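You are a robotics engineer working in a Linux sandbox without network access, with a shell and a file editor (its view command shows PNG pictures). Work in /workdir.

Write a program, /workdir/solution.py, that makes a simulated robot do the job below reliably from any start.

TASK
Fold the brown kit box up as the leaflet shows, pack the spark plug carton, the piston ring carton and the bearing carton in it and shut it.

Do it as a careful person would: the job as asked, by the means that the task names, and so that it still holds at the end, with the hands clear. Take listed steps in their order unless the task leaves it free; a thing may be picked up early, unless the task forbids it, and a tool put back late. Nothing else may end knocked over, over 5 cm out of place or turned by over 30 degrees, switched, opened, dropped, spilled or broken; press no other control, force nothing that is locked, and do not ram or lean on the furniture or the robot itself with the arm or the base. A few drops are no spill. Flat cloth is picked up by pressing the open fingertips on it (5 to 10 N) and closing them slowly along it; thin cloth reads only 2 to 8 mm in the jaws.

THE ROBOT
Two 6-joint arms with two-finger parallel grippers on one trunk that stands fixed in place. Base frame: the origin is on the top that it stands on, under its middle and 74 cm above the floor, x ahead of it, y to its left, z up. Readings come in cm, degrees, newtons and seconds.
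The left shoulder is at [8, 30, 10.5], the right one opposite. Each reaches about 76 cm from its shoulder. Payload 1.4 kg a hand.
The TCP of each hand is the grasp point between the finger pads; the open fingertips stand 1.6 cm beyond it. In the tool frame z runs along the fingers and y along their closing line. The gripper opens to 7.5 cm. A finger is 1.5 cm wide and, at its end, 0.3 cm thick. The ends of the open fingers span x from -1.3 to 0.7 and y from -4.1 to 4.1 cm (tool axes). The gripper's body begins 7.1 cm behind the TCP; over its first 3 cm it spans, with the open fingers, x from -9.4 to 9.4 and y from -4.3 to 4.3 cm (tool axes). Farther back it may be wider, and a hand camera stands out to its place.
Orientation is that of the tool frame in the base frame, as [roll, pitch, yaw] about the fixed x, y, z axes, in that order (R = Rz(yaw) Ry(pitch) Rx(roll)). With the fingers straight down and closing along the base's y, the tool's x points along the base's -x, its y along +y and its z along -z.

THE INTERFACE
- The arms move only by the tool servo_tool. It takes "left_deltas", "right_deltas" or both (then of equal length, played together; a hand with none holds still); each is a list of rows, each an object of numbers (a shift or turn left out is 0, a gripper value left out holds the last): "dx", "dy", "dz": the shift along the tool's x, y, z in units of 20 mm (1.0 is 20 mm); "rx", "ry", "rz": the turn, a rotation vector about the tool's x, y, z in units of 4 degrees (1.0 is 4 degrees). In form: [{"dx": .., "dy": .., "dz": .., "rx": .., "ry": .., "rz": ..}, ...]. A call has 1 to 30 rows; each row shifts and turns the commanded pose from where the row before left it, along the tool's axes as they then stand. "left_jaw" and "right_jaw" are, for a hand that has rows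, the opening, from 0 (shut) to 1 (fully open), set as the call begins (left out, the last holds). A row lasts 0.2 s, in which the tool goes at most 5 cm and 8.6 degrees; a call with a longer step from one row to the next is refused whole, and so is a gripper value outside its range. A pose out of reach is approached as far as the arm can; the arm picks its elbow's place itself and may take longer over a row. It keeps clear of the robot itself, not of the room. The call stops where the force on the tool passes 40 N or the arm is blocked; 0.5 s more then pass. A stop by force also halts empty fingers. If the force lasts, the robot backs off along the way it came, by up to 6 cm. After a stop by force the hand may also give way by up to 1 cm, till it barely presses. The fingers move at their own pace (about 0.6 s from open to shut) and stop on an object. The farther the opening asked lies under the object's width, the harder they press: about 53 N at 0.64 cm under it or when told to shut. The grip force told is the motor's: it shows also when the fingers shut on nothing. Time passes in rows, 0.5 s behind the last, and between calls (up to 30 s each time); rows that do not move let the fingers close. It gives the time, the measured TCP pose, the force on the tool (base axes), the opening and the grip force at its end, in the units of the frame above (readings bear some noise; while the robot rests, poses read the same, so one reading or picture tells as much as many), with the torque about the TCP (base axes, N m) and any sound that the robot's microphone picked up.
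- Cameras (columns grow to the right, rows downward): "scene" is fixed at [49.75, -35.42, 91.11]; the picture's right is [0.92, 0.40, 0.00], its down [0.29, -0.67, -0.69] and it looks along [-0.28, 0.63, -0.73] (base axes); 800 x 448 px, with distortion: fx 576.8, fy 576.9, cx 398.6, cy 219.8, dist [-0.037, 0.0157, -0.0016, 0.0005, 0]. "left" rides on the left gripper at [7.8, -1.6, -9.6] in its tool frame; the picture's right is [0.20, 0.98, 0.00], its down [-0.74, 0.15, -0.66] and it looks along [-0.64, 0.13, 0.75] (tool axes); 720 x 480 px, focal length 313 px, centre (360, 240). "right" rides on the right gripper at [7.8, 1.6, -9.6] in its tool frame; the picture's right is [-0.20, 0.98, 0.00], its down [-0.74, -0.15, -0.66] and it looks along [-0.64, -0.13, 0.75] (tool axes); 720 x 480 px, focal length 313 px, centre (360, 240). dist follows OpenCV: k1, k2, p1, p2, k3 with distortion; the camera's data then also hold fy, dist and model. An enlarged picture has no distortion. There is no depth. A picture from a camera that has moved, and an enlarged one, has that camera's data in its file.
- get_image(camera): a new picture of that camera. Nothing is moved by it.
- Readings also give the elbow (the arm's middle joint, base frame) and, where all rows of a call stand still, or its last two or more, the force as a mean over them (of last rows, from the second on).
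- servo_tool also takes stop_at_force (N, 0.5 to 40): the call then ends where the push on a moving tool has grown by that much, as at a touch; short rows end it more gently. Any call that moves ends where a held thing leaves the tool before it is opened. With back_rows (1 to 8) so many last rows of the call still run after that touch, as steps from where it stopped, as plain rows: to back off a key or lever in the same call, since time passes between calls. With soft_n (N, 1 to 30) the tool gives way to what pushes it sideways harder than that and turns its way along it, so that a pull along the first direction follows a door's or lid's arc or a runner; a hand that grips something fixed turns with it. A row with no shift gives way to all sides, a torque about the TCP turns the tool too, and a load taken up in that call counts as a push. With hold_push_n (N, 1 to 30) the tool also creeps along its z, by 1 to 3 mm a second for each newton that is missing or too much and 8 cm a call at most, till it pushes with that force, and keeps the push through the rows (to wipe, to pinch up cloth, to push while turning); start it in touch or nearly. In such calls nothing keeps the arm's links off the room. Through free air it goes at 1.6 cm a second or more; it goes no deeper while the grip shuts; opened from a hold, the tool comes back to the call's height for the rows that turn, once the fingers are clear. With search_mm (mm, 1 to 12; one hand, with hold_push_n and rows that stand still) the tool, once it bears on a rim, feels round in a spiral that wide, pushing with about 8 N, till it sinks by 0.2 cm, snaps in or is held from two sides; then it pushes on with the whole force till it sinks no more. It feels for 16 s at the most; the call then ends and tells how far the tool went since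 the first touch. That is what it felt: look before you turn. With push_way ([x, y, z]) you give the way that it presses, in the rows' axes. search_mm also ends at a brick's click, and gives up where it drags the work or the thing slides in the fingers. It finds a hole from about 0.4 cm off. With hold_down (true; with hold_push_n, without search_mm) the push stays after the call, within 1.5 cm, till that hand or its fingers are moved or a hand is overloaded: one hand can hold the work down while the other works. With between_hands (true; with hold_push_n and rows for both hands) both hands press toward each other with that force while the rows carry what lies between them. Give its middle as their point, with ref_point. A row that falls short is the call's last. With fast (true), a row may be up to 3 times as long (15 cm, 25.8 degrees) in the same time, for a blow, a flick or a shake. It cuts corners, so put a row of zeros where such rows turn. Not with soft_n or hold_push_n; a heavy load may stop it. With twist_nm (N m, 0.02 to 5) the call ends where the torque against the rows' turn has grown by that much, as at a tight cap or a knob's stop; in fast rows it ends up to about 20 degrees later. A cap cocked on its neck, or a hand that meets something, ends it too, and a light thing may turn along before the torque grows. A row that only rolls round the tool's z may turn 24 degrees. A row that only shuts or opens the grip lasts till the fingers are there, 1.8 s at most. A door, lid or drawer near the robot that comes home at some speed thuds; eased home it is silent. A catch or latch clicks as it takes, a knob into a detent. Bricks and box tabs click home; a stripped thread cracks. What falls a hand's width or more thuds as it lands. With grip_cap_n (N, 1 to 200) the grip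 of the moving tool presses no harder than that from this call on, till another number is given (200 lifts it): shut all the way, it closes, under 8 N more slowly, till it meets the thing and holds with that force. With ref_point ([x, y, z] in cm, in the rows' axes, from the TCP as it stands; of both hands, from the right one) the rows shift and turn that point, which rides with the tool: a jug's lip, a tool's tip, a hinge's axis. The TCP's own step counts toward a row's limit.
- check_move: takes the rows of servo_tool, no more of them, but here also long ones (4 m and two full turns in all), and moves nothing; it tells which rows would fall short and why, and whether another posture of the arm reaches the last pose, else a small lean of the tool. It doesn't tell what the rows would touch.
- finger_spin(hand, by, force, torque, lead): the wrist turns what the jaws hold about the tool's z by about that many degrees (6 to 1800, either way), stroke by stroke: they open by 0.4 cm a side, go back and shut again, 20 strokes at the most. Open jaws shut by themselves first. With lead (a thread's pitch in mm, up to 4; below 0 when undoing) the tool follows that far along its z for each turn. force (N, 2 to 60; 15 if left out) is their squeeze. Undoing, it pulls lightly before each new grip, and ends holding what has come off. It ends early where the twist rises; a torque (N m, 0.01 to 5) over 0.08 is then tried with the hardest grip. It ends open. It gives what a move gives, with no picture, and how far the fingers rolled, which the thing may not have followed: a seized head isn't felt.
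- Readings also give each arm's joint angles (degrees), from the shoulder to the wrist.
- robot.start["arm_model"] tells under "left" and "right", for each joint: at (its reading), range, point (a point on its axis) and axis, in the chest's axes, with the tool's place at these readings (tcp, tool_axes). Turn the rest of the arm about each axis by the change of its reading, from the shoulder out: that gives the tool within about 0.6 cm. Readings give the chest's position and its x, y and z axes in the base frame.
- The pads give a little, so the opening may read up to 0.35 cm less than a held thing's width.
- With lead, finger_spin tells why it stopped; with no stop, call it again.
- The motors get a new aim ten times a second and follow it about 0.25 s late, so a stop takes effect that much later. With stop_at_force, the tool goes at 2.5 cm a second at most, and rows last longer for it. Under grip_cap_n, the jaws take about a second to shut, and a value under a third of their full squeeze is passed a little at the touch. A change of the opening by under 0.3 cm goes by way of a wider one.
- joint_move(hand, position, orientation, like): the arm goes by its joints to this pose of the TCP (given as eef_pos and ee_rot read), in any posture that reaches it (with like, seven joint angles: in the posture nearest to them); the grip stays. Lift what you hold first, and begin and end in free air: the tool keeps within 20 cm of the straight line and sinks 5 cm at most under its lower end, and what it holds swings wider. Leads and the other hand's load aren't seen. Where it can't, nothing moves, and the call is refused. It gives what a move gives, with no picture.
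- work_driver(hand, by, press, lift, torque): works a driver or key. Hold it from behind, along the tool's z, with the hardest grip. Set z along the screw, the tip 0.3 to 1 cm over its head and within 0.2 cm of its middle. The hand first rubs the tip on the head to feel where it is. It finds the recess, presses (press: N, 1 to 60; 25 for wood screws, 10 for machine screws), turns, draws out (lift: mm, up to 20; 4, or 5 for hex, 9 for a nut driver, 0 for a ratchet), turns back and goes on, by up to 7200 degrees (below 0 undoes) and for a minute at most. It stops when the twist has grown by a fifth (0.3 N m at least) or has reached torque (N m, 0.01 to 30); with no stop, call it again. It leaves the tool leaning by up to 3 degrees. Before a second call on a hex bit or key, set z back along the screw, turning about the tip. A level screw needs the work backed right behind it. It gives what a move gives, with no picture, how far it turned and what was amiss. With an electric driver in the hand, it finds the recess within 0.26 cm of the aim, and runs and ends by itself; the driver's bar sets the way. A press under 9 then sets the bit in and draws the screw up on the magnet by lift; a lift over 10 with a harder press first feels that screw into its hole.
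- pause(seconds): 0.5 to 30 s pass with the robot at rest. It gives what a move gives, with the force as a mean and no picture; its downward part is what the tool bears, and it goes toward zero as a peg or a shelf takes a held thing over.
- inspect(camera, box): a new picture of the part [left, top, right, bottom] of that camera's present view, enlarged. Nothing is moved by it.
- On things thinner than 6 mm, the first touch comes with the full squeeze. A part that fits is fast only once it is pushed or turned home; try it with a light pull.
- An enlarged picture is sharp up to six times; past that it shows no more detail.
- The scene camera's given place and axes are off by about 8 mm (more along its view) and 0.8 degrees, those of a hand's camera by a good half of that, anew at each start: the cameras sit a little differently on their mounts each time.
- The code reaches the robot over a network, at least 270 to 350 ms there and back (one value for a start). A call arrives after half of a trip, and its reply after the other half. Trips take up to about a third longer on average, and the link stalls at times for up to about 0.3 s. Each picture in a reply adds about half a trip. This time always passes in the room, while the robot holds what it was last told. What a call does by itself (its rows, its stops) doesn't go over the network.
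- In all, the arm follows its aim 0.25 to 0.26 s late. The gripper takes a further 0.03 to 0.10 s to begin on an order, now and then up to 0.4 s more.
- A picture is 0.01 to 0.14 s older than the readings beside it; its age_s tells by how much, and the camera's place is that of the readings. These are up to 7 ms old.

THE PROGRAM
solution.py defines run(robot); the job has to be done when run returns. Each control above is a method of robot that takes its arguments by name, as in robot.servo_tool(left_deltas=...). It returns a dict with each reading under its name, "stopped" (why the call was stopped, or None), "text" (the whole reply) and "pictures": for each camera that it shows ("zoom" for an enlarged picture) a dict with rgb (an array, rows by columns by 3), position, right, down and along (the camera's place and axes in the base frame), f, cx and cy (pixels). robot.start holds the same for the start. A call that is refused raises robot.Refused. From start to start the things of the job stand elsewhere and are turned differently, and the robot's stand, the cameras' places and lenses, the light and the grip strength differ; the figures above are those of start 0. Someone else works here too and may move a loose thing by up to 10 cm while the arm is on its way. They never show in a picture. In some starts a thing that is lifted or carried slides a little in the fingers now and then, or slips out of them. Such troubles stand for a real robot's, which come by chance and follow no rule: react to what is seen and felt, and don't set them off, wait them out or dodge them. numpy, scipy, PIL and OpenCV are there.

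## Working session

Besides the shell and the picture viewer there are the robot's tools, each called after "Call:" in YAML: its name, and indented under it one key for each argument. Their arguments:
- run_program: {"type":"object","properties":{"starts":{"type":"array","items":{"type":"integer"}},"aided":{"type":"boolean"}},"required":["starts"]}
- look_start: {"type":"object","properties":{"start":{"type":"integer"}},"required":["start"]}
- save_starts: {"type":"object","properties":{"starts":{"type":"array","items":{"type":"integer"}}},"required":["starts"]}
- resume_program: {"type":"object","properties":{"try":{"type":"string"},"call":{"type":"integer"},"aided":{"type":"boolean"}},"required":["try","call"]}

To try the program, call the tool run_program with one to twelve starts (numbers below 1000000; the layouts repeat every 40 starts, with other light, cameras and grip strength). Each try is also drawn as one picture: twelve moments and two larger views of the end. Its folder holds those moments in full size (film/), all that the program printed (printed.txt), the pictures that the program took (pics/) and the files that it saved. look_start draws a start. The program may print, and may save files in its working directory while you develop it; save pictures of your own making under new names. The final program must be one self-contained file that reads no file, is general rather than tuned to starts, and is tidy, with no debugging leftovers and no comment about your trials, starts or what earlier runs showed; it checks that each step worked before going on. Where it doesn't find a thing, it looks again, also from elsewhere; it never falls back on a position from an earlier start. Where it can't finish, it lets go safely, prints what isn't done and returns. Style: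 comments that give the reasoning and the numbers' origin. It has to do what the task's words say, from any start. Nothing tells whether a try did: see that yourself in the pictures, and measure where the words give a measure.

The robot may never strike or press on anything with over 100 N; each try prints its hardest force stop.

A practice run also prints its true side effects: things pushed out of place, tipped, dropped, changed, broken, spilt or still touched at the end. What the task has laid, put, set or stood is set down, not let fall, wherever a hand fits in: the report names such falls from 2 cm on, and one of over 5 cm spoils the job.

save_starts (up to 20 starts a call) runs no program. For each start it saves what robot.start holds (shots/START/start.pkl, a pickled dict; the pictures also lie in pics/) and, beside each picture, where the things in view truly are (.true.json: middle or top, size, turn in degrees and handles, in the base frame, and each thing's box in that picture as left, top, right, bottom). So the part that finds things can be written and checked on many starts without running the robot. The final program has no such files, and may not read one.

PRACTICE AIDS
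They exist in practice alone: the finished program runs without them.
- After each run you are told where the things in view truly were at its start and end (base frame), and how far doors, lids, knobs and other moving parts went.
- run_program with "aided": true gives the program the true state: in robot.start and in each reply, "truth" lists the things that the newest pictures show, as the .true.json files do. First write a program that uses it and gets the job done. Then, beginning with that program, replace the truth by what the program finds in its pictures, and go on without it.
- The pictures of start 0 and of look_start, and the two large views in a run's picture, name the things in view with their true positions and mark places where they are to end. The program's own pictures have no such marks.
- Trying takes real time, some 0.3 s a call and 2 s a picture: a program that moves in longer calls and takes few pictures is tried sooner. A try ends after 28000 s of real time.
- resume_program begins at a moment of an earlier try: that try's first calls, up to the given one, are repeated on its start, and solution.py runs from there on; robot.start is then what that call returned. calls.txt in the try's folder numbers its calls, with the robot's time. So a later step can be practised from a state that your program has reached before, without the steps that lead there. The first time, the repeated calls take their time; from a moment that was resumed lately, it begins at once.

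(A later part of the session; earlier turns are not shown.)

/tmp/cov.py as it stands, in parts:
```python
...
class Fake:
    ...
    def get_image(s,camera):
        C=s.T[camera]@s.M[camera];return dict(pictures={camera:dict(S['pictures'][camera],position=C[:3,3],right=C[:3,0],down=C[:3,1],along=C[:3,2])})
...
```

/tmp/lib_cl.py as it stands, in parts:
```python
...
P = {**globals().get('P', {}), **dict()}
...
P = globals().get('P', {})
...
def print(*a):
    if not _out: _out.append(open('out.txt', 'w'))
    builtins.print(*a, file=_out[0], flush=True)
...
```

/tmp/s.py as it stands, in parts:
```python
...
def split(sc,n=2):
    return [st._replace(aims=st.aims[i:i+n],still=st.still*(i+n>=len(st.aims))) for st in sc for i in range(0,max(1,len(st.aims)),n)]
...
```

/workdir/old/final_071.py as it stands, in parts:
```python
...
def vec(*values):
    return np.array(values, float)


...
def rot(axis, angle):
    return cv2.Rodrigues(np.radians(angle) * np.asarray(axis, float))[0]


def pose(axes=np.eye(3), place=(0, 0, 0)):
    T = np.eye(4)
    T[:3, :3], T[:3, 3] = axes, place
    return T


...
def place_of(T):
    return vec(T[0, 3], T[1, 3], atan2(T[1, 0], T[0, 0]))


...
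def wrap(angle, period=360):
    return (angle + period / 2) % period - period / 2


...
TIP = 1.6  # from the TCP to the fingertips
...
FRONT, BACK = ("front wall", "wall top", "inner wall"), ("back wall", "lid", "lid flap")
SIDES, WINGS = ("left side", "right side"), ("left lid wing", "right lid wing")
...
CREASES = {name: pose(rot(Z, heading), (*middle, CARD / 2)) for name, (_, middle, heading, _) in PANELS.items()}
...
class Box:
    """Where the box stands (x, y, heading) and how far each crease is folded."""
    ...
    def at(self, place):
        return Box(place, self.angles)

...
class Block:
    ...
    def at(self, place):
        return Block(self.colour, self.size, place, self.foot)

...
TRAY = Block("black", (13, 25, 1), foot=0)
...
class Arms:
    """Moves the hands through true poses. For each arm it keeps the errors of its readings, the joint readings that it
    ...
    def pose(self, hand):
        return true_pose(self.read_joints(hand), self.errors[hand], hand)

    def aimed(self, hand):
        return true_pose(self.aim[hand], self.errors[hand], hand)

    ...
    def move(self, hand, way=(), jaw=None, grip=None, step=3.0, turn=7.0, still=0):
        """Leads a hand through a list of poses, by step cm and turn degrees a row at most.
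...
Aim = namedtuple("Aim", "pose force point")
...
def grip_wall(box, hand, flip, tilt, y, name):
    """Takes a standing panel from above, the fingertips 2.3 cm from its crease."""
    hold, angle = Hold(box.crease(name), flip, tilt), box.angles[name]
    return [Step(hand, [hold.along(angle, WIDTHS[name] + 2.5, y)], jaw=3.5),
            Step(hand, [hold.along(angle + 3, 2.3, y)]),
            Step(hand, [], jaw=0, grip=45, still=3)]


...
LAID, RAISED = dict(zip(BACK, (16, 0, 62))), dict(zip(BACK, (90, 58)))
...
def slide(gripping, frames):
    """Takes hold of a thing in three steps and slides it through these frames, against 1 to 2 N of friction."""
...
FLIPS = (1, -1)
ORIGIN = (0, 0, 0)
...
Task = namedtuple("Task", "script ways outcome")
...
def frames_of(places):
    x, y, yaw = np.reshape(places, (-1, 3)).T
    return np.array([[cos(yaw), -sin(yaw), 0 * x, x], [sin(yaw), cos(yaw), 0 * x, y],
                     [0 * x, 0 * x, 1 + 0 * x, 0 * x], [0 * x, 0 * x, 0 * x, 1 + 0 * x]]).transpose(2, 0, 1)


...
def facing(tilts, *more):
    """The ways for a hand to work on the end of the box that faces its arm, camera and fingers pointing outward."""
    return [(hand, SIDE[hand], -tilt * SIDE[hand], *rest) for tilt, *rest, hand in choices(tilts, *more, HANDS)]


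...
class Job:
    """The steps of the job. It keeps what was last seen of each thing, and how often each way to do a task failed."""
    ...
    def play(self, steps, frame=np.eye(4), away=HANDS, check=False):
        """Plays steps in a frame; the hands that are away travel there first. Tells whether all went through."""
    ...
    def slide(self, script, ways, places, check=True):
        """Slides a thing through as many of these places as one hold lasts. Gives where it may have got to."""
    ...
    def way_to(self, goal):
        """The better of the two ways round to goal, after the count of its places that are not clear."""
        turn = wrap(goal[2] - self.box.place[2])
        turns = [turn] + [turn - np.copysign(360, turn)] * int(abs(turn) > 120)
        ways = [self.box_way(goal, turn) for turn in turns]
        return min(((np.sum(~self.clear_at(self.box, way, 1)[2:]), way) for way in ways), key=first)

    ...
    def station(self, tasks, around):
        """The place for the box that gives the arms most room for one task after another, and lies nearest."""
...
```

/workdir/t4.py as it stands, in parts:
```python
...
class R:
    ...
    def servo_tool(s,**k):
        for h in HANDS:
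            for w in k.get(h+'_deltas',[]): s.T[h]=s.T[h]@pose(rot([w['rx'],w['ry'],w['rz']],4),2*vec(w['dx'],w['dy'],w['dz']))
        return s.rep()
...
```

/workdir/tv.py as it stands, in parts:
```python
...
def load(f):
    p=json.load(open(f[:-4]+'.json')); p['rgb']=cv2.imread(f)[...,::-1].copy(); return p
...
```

```bash
cd /workdir && cat src/c_rig.py; grep -n "class Eyes" src/d_sight.py; sed -n '/class Eyes/,$p' src/d_sight.py
```

```text
# ---------------------------------------------------------------- moving

MEAN_GAINS = tuple(1 / count for count in range(1, 7))  # they form the running mean of six readings


class Trouble(Exception):
    """A move that did not go as planned; the step may be tried again."""


def wrist_terms(T, hand):
    """Bearing, distance and height of the fingertips from the arm's root; the wrist's pitch, swing and roll."""
    q, tip = joints(T, hand), apply(T, TIP * Z) - arm_root(hand) * (1, 1, 0)
    return vec(-SIDE[hand] * atan2(tip[1], tip[0]), np.hypot(*tip[:2]), tip[2], 180 - q[1:4].sum(), q[4], q[5])


def from_wrist_terms(terms, hand):
    """The pose for wrist_terms. High up the wrist cannot point down, so the fingers tip outward as needed."""
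    bearing, distance, height, pitch, swing, roll = terms
    for pitch in pitch + np.arange(0, 90, 2):
        frames = link_frames(vec(0, 0, 90, 90 - pitch, swing, roll), "left")[0]
        aside = (frames[6] @ vec(0, 0, TIP, 1) - frames[5, :, 3])[1]
        heading = bearing + np.degrees(np.arcsin(np.clip(aside / distance, -1, 1)))
        axes = tool_pose(vec(heading, 0, 90, 90 - pitch, swing, roll), hand)[:3, :3]
        tip = arm_root(hand) * (1, 1, 0) + vec(distance * cos(bearing), -SIDE[hand] * distance * sin(bearing), height)
        T = pose(axes, tip - TIP * axes[:, 2])
        if joints(T, hand)[3] < JOINT_MAX[3] - 6:
            break
    return T


def parked(hand):
    return from_wrist_terms(vec(-10, 28, 15, 10, 90, 0), hand)


def row_shares(A, B, opening, step, turn):
    """The shares of the way from A to B at which its rows end. The fingertips go down to the bench
    at 2 cm a second; at 5 the bump alone can pass the 40 N that stop a move."""
    shares = np.linspace(0, 1, 41)
    start, end = (apply(T, TIP * Z)[2] - abs(T[2, 1]) * opening / 2 for T in (A, B))
    landing = -np.diff(np.clip(start + shares * (end - start), -0.7, 1.4)) / 0.4
    plain = max(np.linalg.norm((B - A)[:3, 3]) / step, np.linalg.norm(turn_vector(A, B)) / turn, 0.1)
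    rows = np.cumsum([0, *np.maximum(plain * np.diff(shares), landing)])
    return np.interp(np.linspace(0, rows[-1], int(rows[-1]) + 2)[1:], rows, shares)


def detours():
    """Bulges for a way in wrist terms, the smallest first."""
    bulges = np.random.default_rng(0).uniform((-45, -10, 0, -25, -30, -40), (20, 14, 10, 30, 30, 40), (60, 6))
    return bulges * np.linspace(0, 1, 60)[:, None] ** 0.5


class Arms:
    """Moves the hands through true poses. For each arm it keeps the errors of its readings, the joint readings that it
    aims at, the lead that makes up for friction, and the pose that the rows sent so far add up to."""

    def __init__(self, robot):
        self.robot, self.reply = robot, robot.start
        self.errors = {hand: np.zeros(12) for hand in HANDS}
        self.aim = {hand: self.read_joints(hand) for hand in HANDS}
        self.sent = {hand: tool_pose(self.aim[hand], hand) for hand in HANDS}
        self.lead = {hand: np.zeros(6) for hand in HANDS}
        self.gains = {hand: [] for hand in HANDS}
        self.shut = dict.fromkeys(HANDS, False)
        self.heard = ""
        self.safe_height = 9

    def read_joints(self, hand):
        axes = Rotation.from_euler("xyz", self.reply[hand + "_ee_rot"], degrees=True).as_matrix()
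        return joints(pose(axes, self.reply[hand + "_eef_pos"]), hand)

    def posture(self, hand):
        return joints(self.pose(hand), hand)

    def pose(self, hand):
        return true_pose(self.read_joints(hand), self.errors[hand], hand)

    def aimed(self, hand):
        return true_pose(self.aim[hand], self.errors[hand], hand)

    def off_aim(self, hand):
        return np.linalg.norm((self.aimed(hand) - self.pose(hand))[:3, 3])

    def opening(self, hand):
        return self.reply[hand + "_opening"]

    def height(self, hand):
        return apply(self.pose(hand), TIP * Z)[2]

    def move(self, hand, way=(), jaw=None, grip=None, step=3.0, turn=7.0, still=0):
        """Leads a hand through a list of poses, by step cm and turn degrees a row at most.
        Jaw is the opening in cm, set as the move begins."""
        way, path = [self.aimed(hand), *(way or [self.aimed(hand)])], []
        for A, B in zip(way, way[1:]):
            path += [between(A, B, share) for share in row_shares(A, B, self.opening(hand), step, turn)]
        path += path[-1:] * still
        orders = {"grip_cap_n": grip} if grip else {}
        if jaw is not None:
            # Jaws that let go open wider than what they hold, also if that is thicker than expected.
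            least = self.opening(hand) + 1 if jaw and self.shut[hand] else 0
            orders[hand + "_jaw"], self.shut[hand] = float(min(max(jaw, least) / OPEN, 1)), not jaw
        while path:
            self.reply = self.robot.servo_tool(**orders, **{hand + "_deltas": [self.row(hand, T) for T in path[:30]]})
            self.heard += self.reply["text"]
            stopped = self.reply["stopped"] or "out of reach" in self.reply["text"] and "a pose was out of reach"
            path = path[self.carry_on(stopped, OTHER[hand]) if stopped else 30:]

    def carry_on(self, stopped, resting):
        """Any stop lets both hands go slack where they are. Card that folds in the jaws can pass for a thing
        that left them; then the resting hand takes up its load again and the move goes on. Gives the rows done."""
        aim = self.aimed(resting)
        for hand in HANDS:
            busy = abs(self.aim[hand] - self.read_joints(hand)).max() > 1.2 or hand != resting
            self.gains[hand] = list(MEAN_GAINS) if busy else []
            self.aim[hand], self.lead[hand] = self.read_joints(hand), np.zeros(6)
            self.sent[hand] = tool_pose(self.aim[hand], hand)
        if "left the tool" not in stopped:
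            raise Trouble(stopped)
        self.move(resting, [aim])
        row = re.search(r"row (\d+)", stopped)
        return int(row[1]) - 1 if row else 30

    def row(self, hand, T):
        """The next row toward T. Each joint's aim leads by its friction lag, the way it last went."""
        q = reading_for(T, self.errors[hand], hand)
        change = np.clip(2 * (q - self.aim[hand]), -FRICTION_LAG, FRICTION_LAG)
        limit = np.maximum(FRICTION_LAG, abs(self.lead[hand]) - abs(q - self.aim[hand]) / 30)
        self.lead[hand] = np.clip(self.lead[hand] + change, -limit, limit)
        self.aim[hand], last = q, self.sent[hand]
        goal = tool_pose(np.clip(q + self.lead[hand], JOINT_MIN + 1, JOINT_MAX - 1), hand)
        shift, turn = last[:3, :3].T @ (goal - last)[:3, 3], turn_vector(last, goal)
        # A row may go 5 cm and 8.6 degrees; what is over is made up in the next.
        shift, turn = shift / max(1, np.linalg.norm(shift) / 4.9), turn / max(1, np.linalg.norm(turn) / 8.5)
        self.sent[hand] = last @ pose(rot(turn, 1), shift)
        return dict(zip(("dx", "dy", "dz", "rx", "ry", "rz"), map(float, (*shift / 2, *turn / 4))))

    def settle(self, hand):
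        """Friction varies, and leaves the fingers some 3 mm off. This leads each joint on by what it lacks."""
        for attempt in range(2):
            if self.off_aim(hand) < 0.15:
                return
            miss, lead = self.aim[hand] - self.read_joints(hand), self.lead[hand]
            needed = np.sign(miss) * np.clip((lead + miss) * np.sign(miss), 0.7 * FRICTION_LAG, 1.5)
            self.lead[hand] = np.where(abs(miss) > 0.08, needed, lead)
            self.move(hand)

    def route(self, hand, goal):
        """A way to goal, or to over it, with the fingertips at a safe height;
        and the room that it leaves to the robot and the other arm."""
        start, end = wrist_terms(self.aimed(hand), hand), wrist_terms(goal, hand)
        other = self.posture(OTHER[hand])
        best = (-np.inf, None)
        for bulge in detours():
            count = 3 + int(max((abs(end - start) + 3 * abs(bulge)) * (2, 3, 1, 1, 1, 1))) // 18
            way = []
            for share in np.linspace(0, 1, count):
                terms = start + share * (end - start)
                terms[2] = max(terms[2], self.safe_height)
                way.append(from_wrist_terms(terms + sin(180 * share) * bulge, hand))
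            q = np.array([joints(T, hand) for T in way])
            rooms = np.minimum(own_room(q, hand), arms_gap({hand: q, OTHER[hand]: other}))
            # No way can have more room than its ends.
            room = rooms.min() + max(0, 1.5 - min(rooms[[0, -1]]))
            if room > best[0] + 0.2:
                best = (room, way)
            if room > 1.4:
                break
        return best[1], best[0]

    def travel(self, hand, goal, jaw=None):
        way, room = self.route(hand, goal)
        if room < 0:
            raise Trouble(f"the {hand} hand has no free way")
        self.move(hand, way, jaw, step=4.5, turn=8)
        if self.off_aim(hand) > 1.2:  # twice what friction leaves, so the robot's command is not the one sent
            self.gains[hand] = list(MEAN_GAINS)
        if self.gains[hand]:
            self.recover_command(hand, self.gains[hand].pop(0))

    def recover_command(self, hand, gain):
        """Rows start from the robot's commanded pose. A stop sets that to where the hand is just then, which may be
        1.5 cm from where it is read afterwards. At rest in free air the reading shows it again, but for friction."""
        self.move(hand)
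        lag = np.clip(self.lead[hand], -FRICTION_LAG, FRICTION_LAG)
        self.sent[hand] = between(self.sent[hand], tool_pose(self.read_joints(hand) + lag, hand), gain)

    def park(self, hand):
        if abs(joints(parked(hand), hand) - self.posture(hand)).max() > 5:
            self.travel(hand, parked(hand))

    def back_off(self):
        """Opens the jaws a little and draws each low hand out along its fingers, or else straight up."""
        for hand in HANDS:
            T, opening = self.pose(hand), max(3, self.opening(hand) + 1)
            for way in (Z - 4 * T[:3, 2], 5 * Z) if self.height(hand) < self.safe_height else ():
                goal = pose(place=way) @ T
                with suppress(Trouble):
                    self.move(hand, [goal], opening, step=0.8)
                    break
239:class Eyes:
class Eyes:
    """Finds things with the hands' cameras. Every picture of the box also tells of the arms' errors, which a
    Kalman filter gathers, so the hands get more exact as the work goes on."""

    def __init__(self, arms):
        self.arms = arms
        self.state, self.covariance = np.zeros(PLAY.stop), np.diag(vec(*2 * ARM_ERRORS, *23 * (1,)) ** 2)
        self.state[[10, 28]] = -0.6  # both roots are pitched alike by the arms' weight
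        self.postures, self.heights = view_postures()
        pictures = arms.robot.start["pictures"]
        self.lenses = {hand: Lens(pictures[hand], arms.sent[hand]) for hand in HANDS}
        self.first_pictures = {hand: [pictures[hand]["rgb"]] for hand in HANDS}
        self.greys, self.locked = {}, {}  # the bench's colour in each camera; the angles that can no longer change
        self.span = (-38, 38)  # the arms' feet stand this far out

    def aim_view(self, view, state):
        errors = state[ARM[view.hand]]
        view.camera = (true_pose(view.reading + state[PLAY], errors, view.hand)
                       @ view.lens.mount @ misplaced(errors[12:]))

    def picture(self, hand):
        """A new view. The first seven of each camera, with open jaws, also give its colour cast and its seat."""
        picture = self.arms.robot.get_image(camera=hand)["pictures"][hand]
        pictures = self.first_pictures[hand]
        if len(pictures) < 7 and self.arms.opening(hand) > OPEN - 0.1:
            pictures.append(picture["rgb"])
            self.greys[hand] = np.median([bench_colour(rgb) for rgb in pictures], 0)
            if len(pictures) == 7:
                self.seat_camera(hand)
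        view = View(picture, self.lenses[hand], self.greys[hand], self.span, self.arms, hand)
        self.state[PLAY] = 0
        self.aim_view(view, self.state)
        return view

    def seat_camera(self, hand):
        """Learns how the camera sits from the fingertips: their outline is what all pictures have in common."""
        slopes = [ndimage.gaussian_gradient_magnitude(np.log(rgb.mean(2) + 10), 0.8)
                  for rgb in self.first_pictures[hand]]
        labels = ndimage.label(np.median(slopes, 0) > 0.035, np.ones((3, 3)))[0]
        outline = np.argwhere((labels > 0) & (np.bincount(labels.ravel())[labels] > 200))[:, ::-1]
        lens = self.lenses[hand]

        def tips(state):
            return lens.pixels(apply(np.linalg.inv(lens.mount @ misplaced(state[ARM[hand]][12:])),
                                     [(0.6, y, TIP) for y in (-3.85, 3.85)]))

        found = []
        for tip in tips(self.state):
            near = outline[abs(outline - tip).max(1) < 35]
            found.append(near[near[:, 1] < near[0, 1] + 3].mean(0) if len(near) else tip + 99)
        miss = (found - tips(self.state)).ravel()
        slope = np.array([(tips(self.state + nudge) - tips(self.state)).ravel() / 0.01
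                          for nudge in 0.01 * np.eye(PLAY.stop)]).T
        weight = np.linalg.inv(slope @ self.covariance @ slope.T + 4 * np.eye(4))
        if miss @ weight @ miss < 25:
            gain = self.covariance @ slope.T @ weight
            self.believe(self.state + gain @ miss, self.covariance - gain @ slope @ self.covariance)

    def believe(self, state, covariance):
        self.state, self.covariance = state, covariance
        self.arms.errors = {hand: state[ARM[hand]] for hand in HANDS}

    def forget(self, part, spread):
        """Takes a part of the state as known to within spread, whatever was seen before."""
        index = np.arange(PLAY.stop)[part]
        self.covariance[index] = self.covariance[:, index] = 0
        self.covariance[index, index] = np.square(spread)

    def best_view(self, hand, points, weights, motions, used):
        """The worth and the posture of the best view of weighted points: from above, near at hand, past the other
        arm, across the ways in which they may have moved, and unlike the postures used."""
        arms, lens, other = self.arms, self.lenses[hand], OTHER[hand]
        q = self.postures[self.heights > arms.safe_height + 1][:500000 // len(points)]
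        if arms.height(hand) > arms.safe_height:
            q = np.vstack([q, arms.posture(hand)])
        cameras = link_frames(q, hand)[:, 6] * (1, SIDE[hand], 1, 1) @ lens.mount
        rays = points - cameras[:, None, :, 3]
        lengths = np.linalg.norm(rays, axis=2)
        pixels = np.clip(lens.pixels(rays @ cameras[:, :, :3]), 0, np.flip(lens.shape) - 1).astype(int)
        free = cv2.erode(lens.past_gripper(arms.opening(hand)), np.ones((21, 21)), borderValue=0)
        seen = (free[pixels[..., 1], pixels[..., 0]] * np.clip(-3 * rays[..., 2] / lengths - 0.9, 0, 1)
                * np.minimum(1, 2 - 2 * ((rays * motions).sum(2) / lengths) ** 2)
                * np.minimum(1, 32 / lengths) * weights / np.sum(weights))
        cost = abs(q - arms.posture(hand)).max(1) / 700
        if used:
            cost -= 0.4 * np.minimum(np.linalg.norm((q[:, None] - used) * (1, 1, 1, 1, 1, 0.6), axis=2).min(1) / 90, 1)
        best = np.argsort(cost - seen.sum(1))[:300]
        balls = ball_centres(arms.posture(other), other) - cameras[best, None, :, 3]
        along = np.clip(rays[best] @ balls.transpose(0, 2, 1) / lengths[best, :, None] ** 2, 0, 1)
        hidden = (np.linalg.norm(along[..., None] * rays[best, :, None] - balls[:, None], axis=3)
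                  < BALL_RADIUS + 1).any(2)
        worth = ((seen[best] * ~hidden).sum(1) - cost[best]
                 - 9 * (arms_gap({hand: q[best], other: arms.posture(other)}) < 5))
        return worth.max(), q[best[np.argmax(worth)]], hand

    def view_of(self, points, weights=None, hands=HANDS, used=None, motions=0):
        """Brings a camera to where it sees the points. A hand that is still low over the work either
        takes the picture or gets out of it."""
        arms, used = self.arms, {} if used is None else used
        weights = np.ones(len(points)) if weights is None else weights
        low = [hand for hand in HANDS if arms.height(hand) < arms.safe_height + 0.6]

        def best(hands):
            return max((self.best_view(hand, points, weights, motions, used.get(hand)) for hand in hands),
                       key=lambda view: view[0] + 0.1 * (view[2] in low))

        _, q, hand = best(hands)
        try:
            if OTHER[hand] in low or arms.route(hand, tool_pose(q, hand))[1] < 1:
                arms.park(OTHER[hand])
                q = best([hand])[1]
            if abs(q - arms.posture(hand)).max() > 0.1:
                arms.travel(hand, tool_pose(q, hand))
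        except Trouble:
            arms.back_off()
        used.setdefault(hand, []).append(q)
        return self.picture(hand)

    def survey(self):
        """Pictures of all that the arms can reach of the bench."""
        points, views = vec(*choices(range(8, 41, 5), range(-62, 64, 5), [0])), []
        weights = np.ones(len(points))
        for hand in 4 * HANDS:
            views.append(self.view_of(points, weights * (1 + (points[:, 1] * SIDE[hand] > 0)), [hand]))
            weights[sampled(views[-1].free, views[-1].pixels(points)[None])[0] > 0] /= 8
        return views

    def fit(self, view, state, box, mean, reaches, skipped=()):
        """Draws the box's edges to those of the picture, searching less widely each round (Gauss-Newton)."""
        state, prior = state.copy(), np.linalg.inv(self.covariance)
        state[PLACE], state[ANGLES] = box.place, list(box.angles.values())
        mean = mean.copy()
        mean[ANGLES] = state[ANGLES]
        varied = np.r_[ARM[view.hand], PLACE.start:PLAY.stop]

        def box_for(state):
            self.aim_view(view, state)
            return Box(state[PLACE], dict(zip(FOLDS, state[ANGLES])))

        for reach in reaches:
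            panel, points, pixels, normals = view.edges_of(box_for(state))
            if len(panel) < 40:
                return None
            offsets, clear = view.nearest_edges(pixels, normals, reach)
            slopes = np.zeros((len(panel), len(state)))
            for index in varied:
                nudged = box_for(state + 0.01 * (np.arange(len(state)) == index))
                slopes[:, index] = ((view.pixels(nudged.edge_points(panel, points)) - pixels) * normals).sum(1) / 0.01
            # Neighbouring samples err alike, so each counts as if it were 2.5 pixels off.
            weights = clear / (1 + (3 * offsets / reach) ** 2) / max(2.5, reach / 2) ** 2
            weights[swung_by(skipped)[panel]] = 0
            covariance = np.linalg.inv(prior + slopes.T * weights @ slopes)
            state += covariance @ (slopes.T @ (weights * offsets) + prior @ (mean - state))
        seen, borne = (np.bincount(panel, each, len(PANELS)) for each in (None, clear * (abs(offsets) < 2.1)))
        miss = (state - mean) * (np.arange(len(state)) < PLACE.stop)
        return Fit(state, covariance, box_for(state), seen, borne, miss @ prior @ miss)

    def fit_guess(self, view, guess, names, spread):
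        """Fits first what is known of the box, then the named creases."""
        self.forget(ANGLES, [0.3 if name in self.locked else 10 if name in names else 0.3 + min(abs(angle) / 15, 2)
                             for name, angle in guess.angles.items()])
        self.aim_view(view, self.state)
        mean = self.state.copy()
        mean[PLACE] = guess.place
        box = next(locate([view], guess, spread, np.arange(-36, 37, 3), 0.5))[0] if spread else guess
        fit = self.fit(view, mean, box, mean, (20, 14, 9, 6, 4), names)
        return fit and self.fit(view, fit.state, best_angles(view, fit.box, names), mean, (6, 4, 3, 3))

    def match(self, view, guesses, names, spreads=(0, 12)):
        """The best fit that starts from one of the guesses, or from the card near it, if the picture bears it out.
        Names are the creases that may have changed a lot."""
        self.forget(PLAY, 0.25)
        fits, sure = [], False
        for spread in spreads:
            for rank, guess in enumerate(guesses):
                fit = self.fit_guess(view, guess.folded(self.locked), names, spread)
                # Edges of card against card show less well than those against the bench.
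                least = 0.62 if max(guess.angles.values()) > 45 else 0.78
                if fit and fit.borne.sum() > least * fit.seen.sum() and fit.surprise < 40:
                    fits.append((view.likeness(fit.box) - 4 * bool(rank), fit))
                    sure |= fit.borne.sum() > (least + 0.13) * fit.seen.sum() and not doubtful(fit, names)
            if sure:
                break
        return max(fits, key=first)[1] if fits else None

    def search_box(self, box, views):
        """Wood can pass for card, and the blank for itself turned round, so the edges decide."""
        self.forget(PLACE, ANYWHERE)
        fits = [self.match(view, [guess], [], [0]) for guess in search(views, box) for view in views]
        fits = [(fit.borne.sum() - 0.7 * fit.seen.sum(), fit.box) for fit in fits if fit]
        return max(fits, key=first)[1] if fits else search(views, box)[0]

    def find_box(self, guesses, names=(), count=1):
        """Looks, from count sides or more, till the box's place and the named creases are sure."""
        used, names, good = {}, list(names), 0
        self.forget(PLACE, ANYWHERE)
        for attempt in range(count + 6):
            if attempt == 4 and not good:
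                guesses = [self.search_box(guesses[0], self.survey()), *guesses]
                names = names or [name for name in FOLDS if guesses[0].angles[name] > 8]
            box, panel = guesses[0], EDGE_PANEL[EDGE_CREASE == 0][::5]
            wanted = swung_by(names)[panel]
            view = self.view_of(box.edge_points()[EDGE_CREASE == 0][::5], wanted + 0.7 * wanted.mean() + 0.01,
                                [HANDS[attempt % 2]] if count > 1 else HANDS, used,
                                vec(*(box.panels[name][:3, 2] * (name in names) for name in PANELS))[panel])
            if fit := self.match(view, guesses, names):
                self.believe(fit.state, fit.covariance)
                names, good = doubtful(fit, names), good + 1
                guesses = [fit.box.folded({name: guess.angles[name] for name in names})
                           for guess in guesses[:1 + bool(names)]]
                if good >= count + 2 * bool(names):
                    return fit.box
        if good:
            return guesses[0]
        raise Trouble("the box is not to be seen")

    def glance(self, hand, *guesses, names=()):
        """The box as this hand sees it from where it is, or None if it is like none of the guesses."""
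        self.forget(PLACE, (0.7, 0.7, 2))
        view = self.picture(hand)
        if len(view.edges_of(guesses[0])[0]) < 60:
            return guesses[0]
        fit = self.match(view, guesses, list(names), [0])
        return fit and fit.box

    def likely_places(self, block):
        yield block
        yield from search(self.survey(), block)[:3]

    def find_block(self, block):
        """Looks where the tray or a carton was last, from up to three sides, then all over the bench. A find over 4 cm
        off needs a second picture. Turned half round it would look the same, so the nearer heading is taken."""
        for guess in self.likely_places(block):
            found, used, views = None, {}, []
            for attempt in range(3):
                around = Block(block.colour, block.size + (7, 7, 0), (found or guess).place)
                views.append(self.view_of(around.pieces(4)[0], used=used))
                found = spot(views, guess, 14)
                if found and (attempt or np.hypot(*(found.place - guess.place)[:2]) < 4):
                    return found.at((*found.place[:2], block.place[2] + wrap(found.place[2] - block.place[2], 180)))
        raise Trouble(f"the {block.colour} {'carton' if block.foot else 'tray'} is not to be seen")

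    def find_all(self):
        """The blank, the tray and the cartons. The blank comes first, since it shows how to read the other pictures.
        The blue carton looks least like anything else in the room; it leads to the tray, and that to the others."""
        views = self.survey()
        box = self.find_box([self.search_box(Box((0, 0, 0)), views)], count=6)
        for view in views:
            self.aim_view(view, self.state)
        blue = self.find_block(search(views, CARTONS["piston ring carton"])[0])
        # Round it lie the tray, 13 cm wide, and some bench.
        self.span = (min(self.span[0], blue.place[1] - 11), max(self.span[1], blue.place[1] + 11))
        for view in views:
            view.span = self.span

        def find_near(block, other):
            return self.find_block(next(locate(views, block.at(other.place), 13, np.arange(-90, 90, 10), 0.5))[0])

        tray = find_near(TRAY, blue)
        views.append(self.view_of(tray.pieces(4)[0]))
        return box, tray, {name: find_near(carton, tray) for name, carton in CARTONS.items()}


def doubtful(fit, names):
    """The creases whose angle the picture does not settle."""
    spreads = np.sqrt(np.diag(fit.covariance)[ANGLES])
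    return [name for name, spread, seen, borne in zip(FOLDS, spreads, fit.seen[1:], fit.borne[1:])
            if name in names and (spread > 3 or borne < max(8, 0.55 * seen))]
```

```bash
cd /workdir && cat > solution.py <<'E'
import numpy as np
def run(robot):
    def show(tag, r):
        t = {x['name'].replace('brown kit box ', ''): x for x in r.get('truth', [])}
        b = t.get('brown kit box', {})
        print(tag, r.get('left_eef_pos'), r.get('left_ee_rot'), r.get('left_opening'), r.get('left_contact_force'), {k: v for k, v in b.items() if k in ('centre', 'yaw', 'tilt')},
              *['%s=%.1f' % (''.join(w[0] for w in k.split()), v['now']) for k, v in t.items() if 'now' in v], 'CLICK' * ('click' in r['text']))
    show('start', robot.start)
    show('scene', robot.get_image(camera='scene'))
    show('left', robot.get_image(camera='left'))
    robot.get_image(camera='scene')
    if robot.start['left_opening'] > 1.5:
        show('grip', robot.servo_tool(left_deltas=[{}] * 4, left_jaw=0, grip_cap_n=45))
        show('scene', robot.get_image(camera='scene'))
        robot.get_image(camera='left')
E
```

```text
(no output)
```

Call:
resume_program:
  try: "071_start276"
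  call: 700
  aided: true

```text
start 276: the program ran to its end; ended at 1776 s after 6 calls; force stops 0; side effects: kit tray was pushed out of place; kit box left side is still touched; picture: runs/072_start276/film.png
truly, at the start (base frame, cm): brown kit box middle [22.0, -19.8, 0.2], turned 95.0 degrees; spark plug carton middle [26.0, 17.0, 1.5], turned 6.0 degrees; brown kit box inside top [21.8, -19.9, 0.3], turned 95.0 degrees; piston ring carton middle [26.9, 9.2, 1.3], turned 6.0 degrees; bearing carton middle [27.8, 0.9, 1.4], turned 6.0 degrees; brown kit box left front ear middle [32.5, -30.8, 0.2], turned to -0.0 degrees (shut 90.0, open 0.0); brown kit box inner wall middle [37.5, -18.5, 0.2], turned to -0.0 degrees (shut 90.0, open 0.0); brown kit box wall top middle [34.5, -18.8, 0.2], turned to -0.0 degrees (shut 90.0, open 0.0); brown kit box front wall middle [31.6, -19.0, 0.2], turned to -0.0 degrees (shut 90.0, open 0.0); brown kit box left side middle [23.0, -31.6, 0.2], turned to -0.0 degrees (shut 90.0, open 0.0); spares tray middle [26.9, 8.8, 0.5], turned 6.0 degrees; brown kit box right front ear middle [30.5, -7.3, 0.2], turned to -0.0 degrees (shut 90.0, open 0.0); brown kit box left back ear middle [13.6, -32.4, 0.2], turned to 0.0 degrees (shut 90.0, open 0.0); brown kit box right side middle [21.0, -8.1, 0.2], turned to -0.0 degrees (shut 90.0, open 0.0); brown kit box back wall middle [12.5, -20.7, 0.2], turned to -0.0 degrees (shut 90.0, open 0.0); brown kit box right back ear middle [11.5, -8.9, 0.2], turned to 0.0 degrees (shut 90.0, open 0.0)
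truly, at the end (base frame, cm): brown kit box middle [26.2, 8.2, 0.2], turned -164.0 degrees; spark plug carton middle [26.4, 4.8, 1.4], turned 16.0 degrees; brown kit box inside top [26.2, 8.0, 0.3], turned -164.0 degrees; piston ring carton middle [29.1, 10.9, 1.2], turned 106.0 degrees; bearing carton middle [22.3, 8.8, 1.3], turned -72.0 degrees; brown kit box left side middle [34.9, 10.7, 2.8], turned to 91.5 degrees (shut 90.0, open 0.0); brown kit box left front ear middle [30.2, 16.2, 2.7], turned to 89.6 degrees (shut 90.0, open 0.0); brown kit box left back ear middle [33.8, 3.8, 2.7], turned to 94.3 degrees (shut 90.0, open 0.0); brown kit box inner wall middle [24.4, 14.2, 2.9], turned to 97.3 degrees (shut 90.0, open 0.0); brown kit box wall top middle [24.3, 14.5, 5.5], turned to 81.8 degrees (shut 90.0, open 0.0); brown kit box front wall middle [24.2, 14.9, 2.8], turned to 89.5 degrees (shut 90.0, open 0.0); brown kit box back wall middle [28.8, -0.9, 1.0], turned to 17.4 degrees (shut 90.0, open 0.0); brown kit box right front ear middle [18.4, 12.8, 2.7], turned to 89.6 degrees (shut 90.0, open 0.0); brown kit box right back ear middle [22.0, 0.3, 2.7], turned to 91.8 degrees (shut 90.0, open 0.0); brown kit box right side middle [17.4, 5.7, 2.8], turned to 91.4 degrees (shut 90.0, open 0.0); brown kit box left lid wing middle [39.4, -6.6, 5.5], turned to 92.6 degrees (shut 90.0, open 0.0)
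truly, parts that move: brown kit box left front ear turns from 90 (shut) to 0 (open) degrees: -0 at the start, -44.2 to 160.8 on the way, 89.6 at the end; brown kit box inner wall turns from 90 (shut) to 0 (open) degrees: -0 at the start, -0.4 to 106.3 on the way, 97.3 at the end; brown kit box wall top turns from 90 (shut) to 0 (open) degrees: -0 at the start, -0.8 to 105.3 on the way, 81.8 at the end; brown kit box front wall turns from 90 (shut) to 0 (open) degrees: -0 at the start, -0.2 to 90.6 on the way, 89.5 at the end; brown kit box left side turns from 90 (shut) to 0 (open) degrees: -0 at the start, -0 to 152.4 on the way, 91.5 at the end; brown kit box right front ear turns from 90 (shut) to 0 (open) degrees: -0 at the start, -51.1 to 158.4 on the way, 89.6 at the end; brown kit box left back ear turns from 90 (shut) to 0 (open) degrees: 0 at the start, -44.6 to 165.1 on the way, 94.3 at the end; brown kit box right side turns from 90 (shut) to 0 (open) degrees: -0 at the start, -0 to 154.3 on the way, 91.4 at the end
start [34.95, 10.87, 4.05] [177.8, 0.1, 106.3] 3.45 [-0.2, -0.3, 0.5] {'centre': [26.5, 8.3, 0.2], 'yaw': -164.0, 'tilt': 0} ls=88.8 lbe=94.3 lfe=89.6 iw=97.4 wt=81.7 fw=89.5 bw=16.7 rfe=89.6 rbe=91.8 rs=91.4 llw=92.6 
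scene None None None None {'centre': [26.5, 8.3, 0.2], 'yaw': -164.0, 'tilt': 0} ls=88.8 lbe=94.3 lfe=89.6 iw=97.4 wt=81.7 fw=89.5 bw=16.7 rbe=91.8 rs=91.4 llw=92.6 l=-1.5 
left None None None None {'centre': [26.5, 8.3, 0.2], 'yaw': -164.0, 'tilt': 0} ls=88.8 lbe=94.3 lfe=89.6 iw=97.4 wt=81.7 fw=89.5 bw=16.7 rbe=91.8 rs=91.4 llw=92.6 l=-1.5 
grip [34.75, 10.97, 3.77] [178.0, -0.4, 106.6] 0.23 [-0.3, 1.6, 1.5] {'centre': [26.2, 8.2, 0.2], 'yaw': -164.0, 'tilt': 0} ls=91.5 lfe=89.6 lbe=94.3 iw=97.3 wt=81.8 fw=89.5 bw=17.4 rbe=91.8 rs=91.4 llw=92.6 l=-1.5 
scene None None None None {'centre': [26.2, 8.2, 0.2], 'yaw': -164.0, 'tilt': 0} ls=91.5 lfe=89.6 lbe=94.3 iw=97.3 wt=81.8 fw=89.5 bw=17.4 rfe=89.6 rbe=91.8 rs=91.4 llw=92.6
```

```bash
cd /workdir && cp old/final_071.py solution.py && cat > e276.py <<'E'
def run(robot):
    def show(tag, r):
        t = {x['name'].replace('brown kit box ', ''): x for x in r.get('truth', [])}
        b = t.get('brown kit box', {})
        print(tag, r.get('left_contact_force'), *[v for k, v in b.items() if k in ('centre', 'yaw', 'tilt')],
              *['%s=%.1f' % (''.join(w[0] for w in k.split()), t[k]['now']) for k in ('left side', 'right side', 'left front ear', 'front wall', 'wall top', 'inner wall') if k in t], 'CLICK' * ('click' in r['text']))
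        return r
    class Spy:
        start = robot.start
        def servo_tool(s, **k): return show(len(k['left_deltas']), robot.servo_tool(**k))
    a = Arms(Spy()); j = Job(a, None)
    ang = {**dict(zip(FRONT, (89.5, 84, 95))), **dict.fromkeys((*SIDES, 'left front ear', 'right front ear'), 90.3), 'left back ear': 94, 'right back ear': 92, **LAID, **dict.fromkeys(WINGS, 92.6)}
    box = Box(ORIGIN, ang)
    cands = [(place_of(a.pose('left') @ np.linalg.inv(grip_wall(box, 'left', f, 0, 0, 'left side')[1].aims[0].pose)), f) for f in FLIPS]
    place, flip = min(cands, key=lambda c: abs(wrap(c[0][2] + 164)))
    print(place, flip)
    j.box, j.tray, j.tray_hand = box.at(place), TRAY.at((29.2, 30.6, 90)), 'left'
    T0 = a.aimed('left'); F0 = j.box.frame
    exp(a, j, box, flip, T0, F0)
E
cat > x1.py <<'E'
def exp(a, j, box, flip, T0, F0):
    goal = j.station([Task(shut_lid, facing((20, 35), (0, 20, -20)), RAISED)], j.box.place)
    places = j.way_to(goal)[1]; print(places)
    frames = frames_of(places)
    held = Aim(np.linalg.inv(F0) @ T0, 0 * Z, vec(0, 0, TIP))
    g = grip_wall(box, 'left', flip, 0, 0, 'left side'); g[1] = g[1]._replace(aims=[held])
    j.play(slide(g, frames)[2:4], away=())
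    C = frames[-1] @ CREASES['left side']; T1 = a.aimed('left')
    for ang in (3, 6, 9, 12, 6, 0, -3, -6, -9, -12):
        print('lean in', ang); a.move('left', [C @ pose(rot(Y, -ang)) @ np.linalg.inv(C) @ T1], still=1)
E
cat old/final_071.py e276.py x1.py > solution.py && python3 -c "import solution"
```

```text
(no output)
```

Call:
resume_program:
  try: "071_start276"
  call: 700
  aided: true

```text
start 276: the program ran to its end; ended at 1799 s after 12 calls; force stops 0; side effects: kit tray was pushed out of place; kit box left side is still touched; picture: runs/073_start276/film.png
truly, at the start (base frame, cm): brown kit box middle [22.0, -19.8, 0.2], turned 95.0 degrees; spark plug carton middle [26.0, 17.0, 1.5], turned 6.0 degrees; brown kit box inside top [21.8, -19.9, 0.3], turned 95.0 degrees; piston ring carton middle [26.9, 9.2, 1.3], turned 6.0 degrees; bearing carton middle [27.8, 0.9, 1.4], turned 6.0 degrees; brown kit box left front ear middle [32.5, -30.8, 0.2], turned to -0.0 degrees (shut 90.0, open 0.0); brown kit box inner wall middle [37.5, -18.5, 0.2], turned to -0.0 degrees (shut 90.0, open 0.0); brown kit box wall top middle [34.5, -18.8, 0.2], turned to -0.0 degrees (shut 90.0, open 0.0); brown kit box front wall middle [31.6, -19.0, 0.2], turned to -0.0 degrees (shut 90.0, open 0.0); brown kit box left side middle [23.0, -31.6, 0.2], turned to -0.0 degrees (shut 90.0, open 0.0); spares tray middle [26.9, 8.8, 0.5], turned 6.0 degrees; brown kit box right front ear middle [30.5, -7.3, 0.2], turned to -0.0 degrees (shut 90.0, open 0.0); brown kit box left back ear middle [13.6, -32.4, 0.2], turned to 0.0 degrees (shut 90.0, open 0.0); brown kit box right side middle [21.0, -8.1, 0.2], turned to -0.0 degrees (shut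 90.0, open 0.0); brown kit box back wall middle [12.5, -20.7, 0.2], turned to -0.0 degrees (shut 90.0, open 0.0); brown kit box right back ear middle [11.5, -8.9, 0.2], turned to 0.0 degrees (shut 90.0, open 0.0)
truly, at the end (base frame, cm): brown kit box middle [28.9, 7.6, 1.0], turned -164.0 degrees; spark plug carton middle [29.2, 4.3, 2.3], turned 16.0 degrees; brown kit box inside top [28.9, 7.5, 1.1], turned -164.0 degrees; piston ring carton middle [31.9, 10.3, 1.6], turned 106.0 degrees; bearing carton middle [25.1, 8.4, 2.4], turned -73.0 degrees; brown kit box left side middle [37.9, 10.2, 2.8], turned to 88.7 degrees (shut 90.0, open 0.0); brown kit box left back ear middle [36.9, 3.3, 3.1], turned to 94.3 degrees (shut 90.0, open 0.0); brown kit box left front ear middle [33.3, 15.7, 3.1], turned to 89.6 degrees (shut 90.0, open 0.0); brown kit box inner wall middle [27.4, 13.7, 3.8], turned to 97.3 degrees (shut 90.0, open 0.0); brown kit box wall top middle [27.5, 14.1, 6.3], turned to 81.9 degrees (shut 90.0, open 0.0); brown kit box front wall middle [27.2, 14.4, 3.6], turned to 89.5 degrees (shut 90.0, open 0.0); brown kit box back wall middle [31.5, -1.5, 1.8], turned to 17.4 degrees (shut 90.0, open 0.0); brown kit box right back ear middle [25.0, -0.2, 4.1], turned to 91.8 degrees (shut 90.0, open 0.0); brown kit box left lid wing middle [42.5, -7.1, 5.5], turned to 92.6 degrees (shut 90.0, open 0.0); brown kit box right side middle [20.4, 5.2, 4.5], turned to 91.4 degrees (shut 90.0, open 0.0); brown kit box lid middle [34.1, -9.7, 4.3], turned to -1.5 degrees (shut 90.0, open 0.0)
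truly, parts that move: brown kit box left front ear turns from 90 (shut) to 0 (open) degrees: -0 at the start, -0 to 89.6 on the way, 89.6 at the end; brown kit box inner wall turns from 90 (shut) to 0 (open) degrees: -0 at the start, -0 to 97.4 on the way, 97.3 at the end; brown kit box wall top turns from 90 (shut) to 0 (open) degrees: -0 at the start, -0 to 81.9 on the way, 81.9 at the end; brown kit box front wall turns from 90 (shut) to 0 (open) degrees: -0 at the start, -0 to 89.5 on the way, 89.5 at the end; brown kit box left side turns from 90 (shut) to 0 (open) degrees: -0 at the start, -0 to 91.5 on the way, 88.7 at the end; brown kit box right front ear turns from 90 (shut) to 0 (open) degrees: -0 at the start, -0 to -0 on the way, -0 at the end; brown kit box left back ear turns from 90 (shut) to 0 (open) degrees: 0 at the start, 0 to 94.3 on the way, 94.3 at the end; brown kit box right side turns from 90 (shut) to 0 (open) degrees: -0 at the start, -0 to 91.4 on the way, 91.4 at the end
[  26.26904492    8.36594251 -163.69834608] 1
[[  26.26904492    8.36594251 -163.69834608]
 [  27.13452246    8.18297126 -163.84917304]
 [  28.            8.         -164.        ]]
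4 [1.3, -0.7, 2.8] [26.2, 8.2, 0.2] -164.0 0 ls=91.5 rs=91.4 lfe=89.6 fw=89.5 wt=81.9 iw=97.3 
4 [-2.8, 1.9, 0.9] [27.5, 7.8, 0.2] -165.0 0 ls=91.5 rs=91.4 lfe=89.6 fw=89.5 wt=81.9 iw=97.3 
lean in 3
2 [2.3, -0.5, 4.2] [27.6, 7.9, 0.2] -165.0 0 ls=91.5 rs=91.4 lfe=89.6 fw=89.5 wt=81.9 iw=97.3 
lean in 6
2 [2.7, -1.2, 6.4] [27.5, 7.9, 0.6] -165.0 2 ls=91.5 rs=91.4 lfe=89.6 fw=89.5 wt=81.9 iw=97.3 
lean in 9
2 [5.7, -4.3, 10.5] [27.4, 7.9, 0.7] -165.0 3 ls=91.5 rs=91.4 lfe=89.6 fw=89.5 wt=81.9 iw=97.3 
lean in 12
2 [4.0, -2.0, 10.4] [27.3, 7.8, 0.8] -165.0 4 ls=91.5 rs=91.4 lfe=89.6 fw=89.5 wt=81.9 iw=97.3 
lean in 6
2 [-0.7, 1.0, 6.5] [27.3, 7.8, 0.5] -166.0 2 ls=91.5 rs=91.4 lfe=89.6 fw=89.5 wt=81.9 iw=97.3 
lean in 0
2 [-2.8, 1.5, 1.2] [27.6, 7.7, 0.2] -165.0 0 ls=91.5 rs=91.4 lfe=89.6 fw=89.5 wt=81.9 iw=97.3 
lean in -3
2 [-1.9, 0.7, 0.6] [28.5, 7.6, 0.2] -164.0 0 ls=91.3 rs=91.4 lfe=89.6 fw=89.5 wt=81.9 iw=97.3 
lean in -6
2 [-4.0, 1.0, 1.1] [28.6, 7.6, 0.2] -164.0 0 ls=88.8 rs=91.4 lfe=89.6 fw=89.5 wt=81.9 iw=97.3 
lean in -9
2 [-2.4, 0.5, 1.5] [28.7, 7.6, 0.6] -164.0 3 ls=88.7 rs=91.4 lfe=89.6 fw=89.5 wt=81.9 iw=97.3 
lean in -12
2 [-3.2, 0.6, 2.1] [28.9, 7.6, 1.0] -164.0 5 ls=88.7 rs=91.4 lfe=89.6 fw=89.5 wt=81.9 iw=97.3
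```

```bash
cd /workdir && cp old/final_071.py solution.py && python3 - <<'E'
import json,cv2,numpy as np
for n in ('755_left','756_right','758_left','766_left','768_left','771_left'):
    d='runs/071_start276/pics/'+n
    J=json.load(open(d+'.json')); im=cv2.imread(d+'.png'); hsv=cv2.cvtColor(im,cv2.COLOR_BGR2HSV)
    if n=='755_left': print(J)
    out=[]
    for lo,hi in (((20,200,120),(30,255,255)),((60,100,40),(80,255,255))):
        m=cv2.morphologyEx(cv2.inRange(hsv,lo,hi),cv2.MORPH_CLOSE,np.ones((9,9)))
        k,l,st,c=cv2.connectedComponentsWithStats(m); i=1+np.argmax(st[1:,4]); v,u=np.nonzero(l==i)
        r=np.array(J['along'])+((u-J['cx'])/J['f'])[:,None]*np.array(J['right'])+((v-J['cy'])/J['f'])[:,None]*np.array(J['down'])
        p=np.array(J['position']); P=p+r*((2.2-p[2])/r[:,2])[:,None]
        e=np.linalg.svd(P[:,:2]-P[:,:2].mean(0),full_matrices=False)[2][0]
        out+= [P.mean(0)[:2].round(1), round(np.degrees(np.arctan(e[1]/e[0])))]
    print(n,out)
E
```

```text
{'position': [17.32, 26.4, 23.15], 'right': [0.4949, 0.8674, 0.0525], 'down': [0.5512, -0.36, 0.7527], 'along': [0.6718, -0.3435, -0.6563], 'f': 312.8, 'cx': 360.0, 'cy': 240.0, 'age_s': 0.015}
755_left [array([23.1,  5.3]), 17, array([21.9,  8.9]), -73]
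756_right [array([26. ,  5.1]), 14, array([22. ,  9.4]), -79]
758_left [array([25.5,  4.9]), 17, array([22.2,  8.8]), 61]
766_left [array([28.8,  6. ]), -39, array([23.9,  8.3]), -77]
768_left [array([23.8,  2.8]), -4, array([23.3,  6.9]), -73]
771_left [array([26.4,  3.4]), 88, array([24.3,  5.8]), 54]
```

```bash
cd /workdir && cat > x2.py <<'E'
def exp(a, j, box, flip, T0, F0):
    held = Aim(np.linalg.inv(F0) @ T0, 0 * Z, vec(0, 0, TIP))
    first = True
    for goal in ((28, 6, -164), (28, 6, -172), (27, 9, -172), (27, 4, -160), (24, 6, -170)):
        places = j.way_to(vec(*goal))[1]; print(goal)
        g = grip_wall(box, 'left', flip, 0, 0, 'left side'); g[1] = g[1]._replace(aims=[held])
        j.play(slide(g, frames_of(places))[2 * first:], away=()); first = False
        j.box = j.box.at(places[-1])
E
cat old/final_071.py e276.py x2.py > solution.py && python3 -c "import solution"
```

```text
(no output)
```

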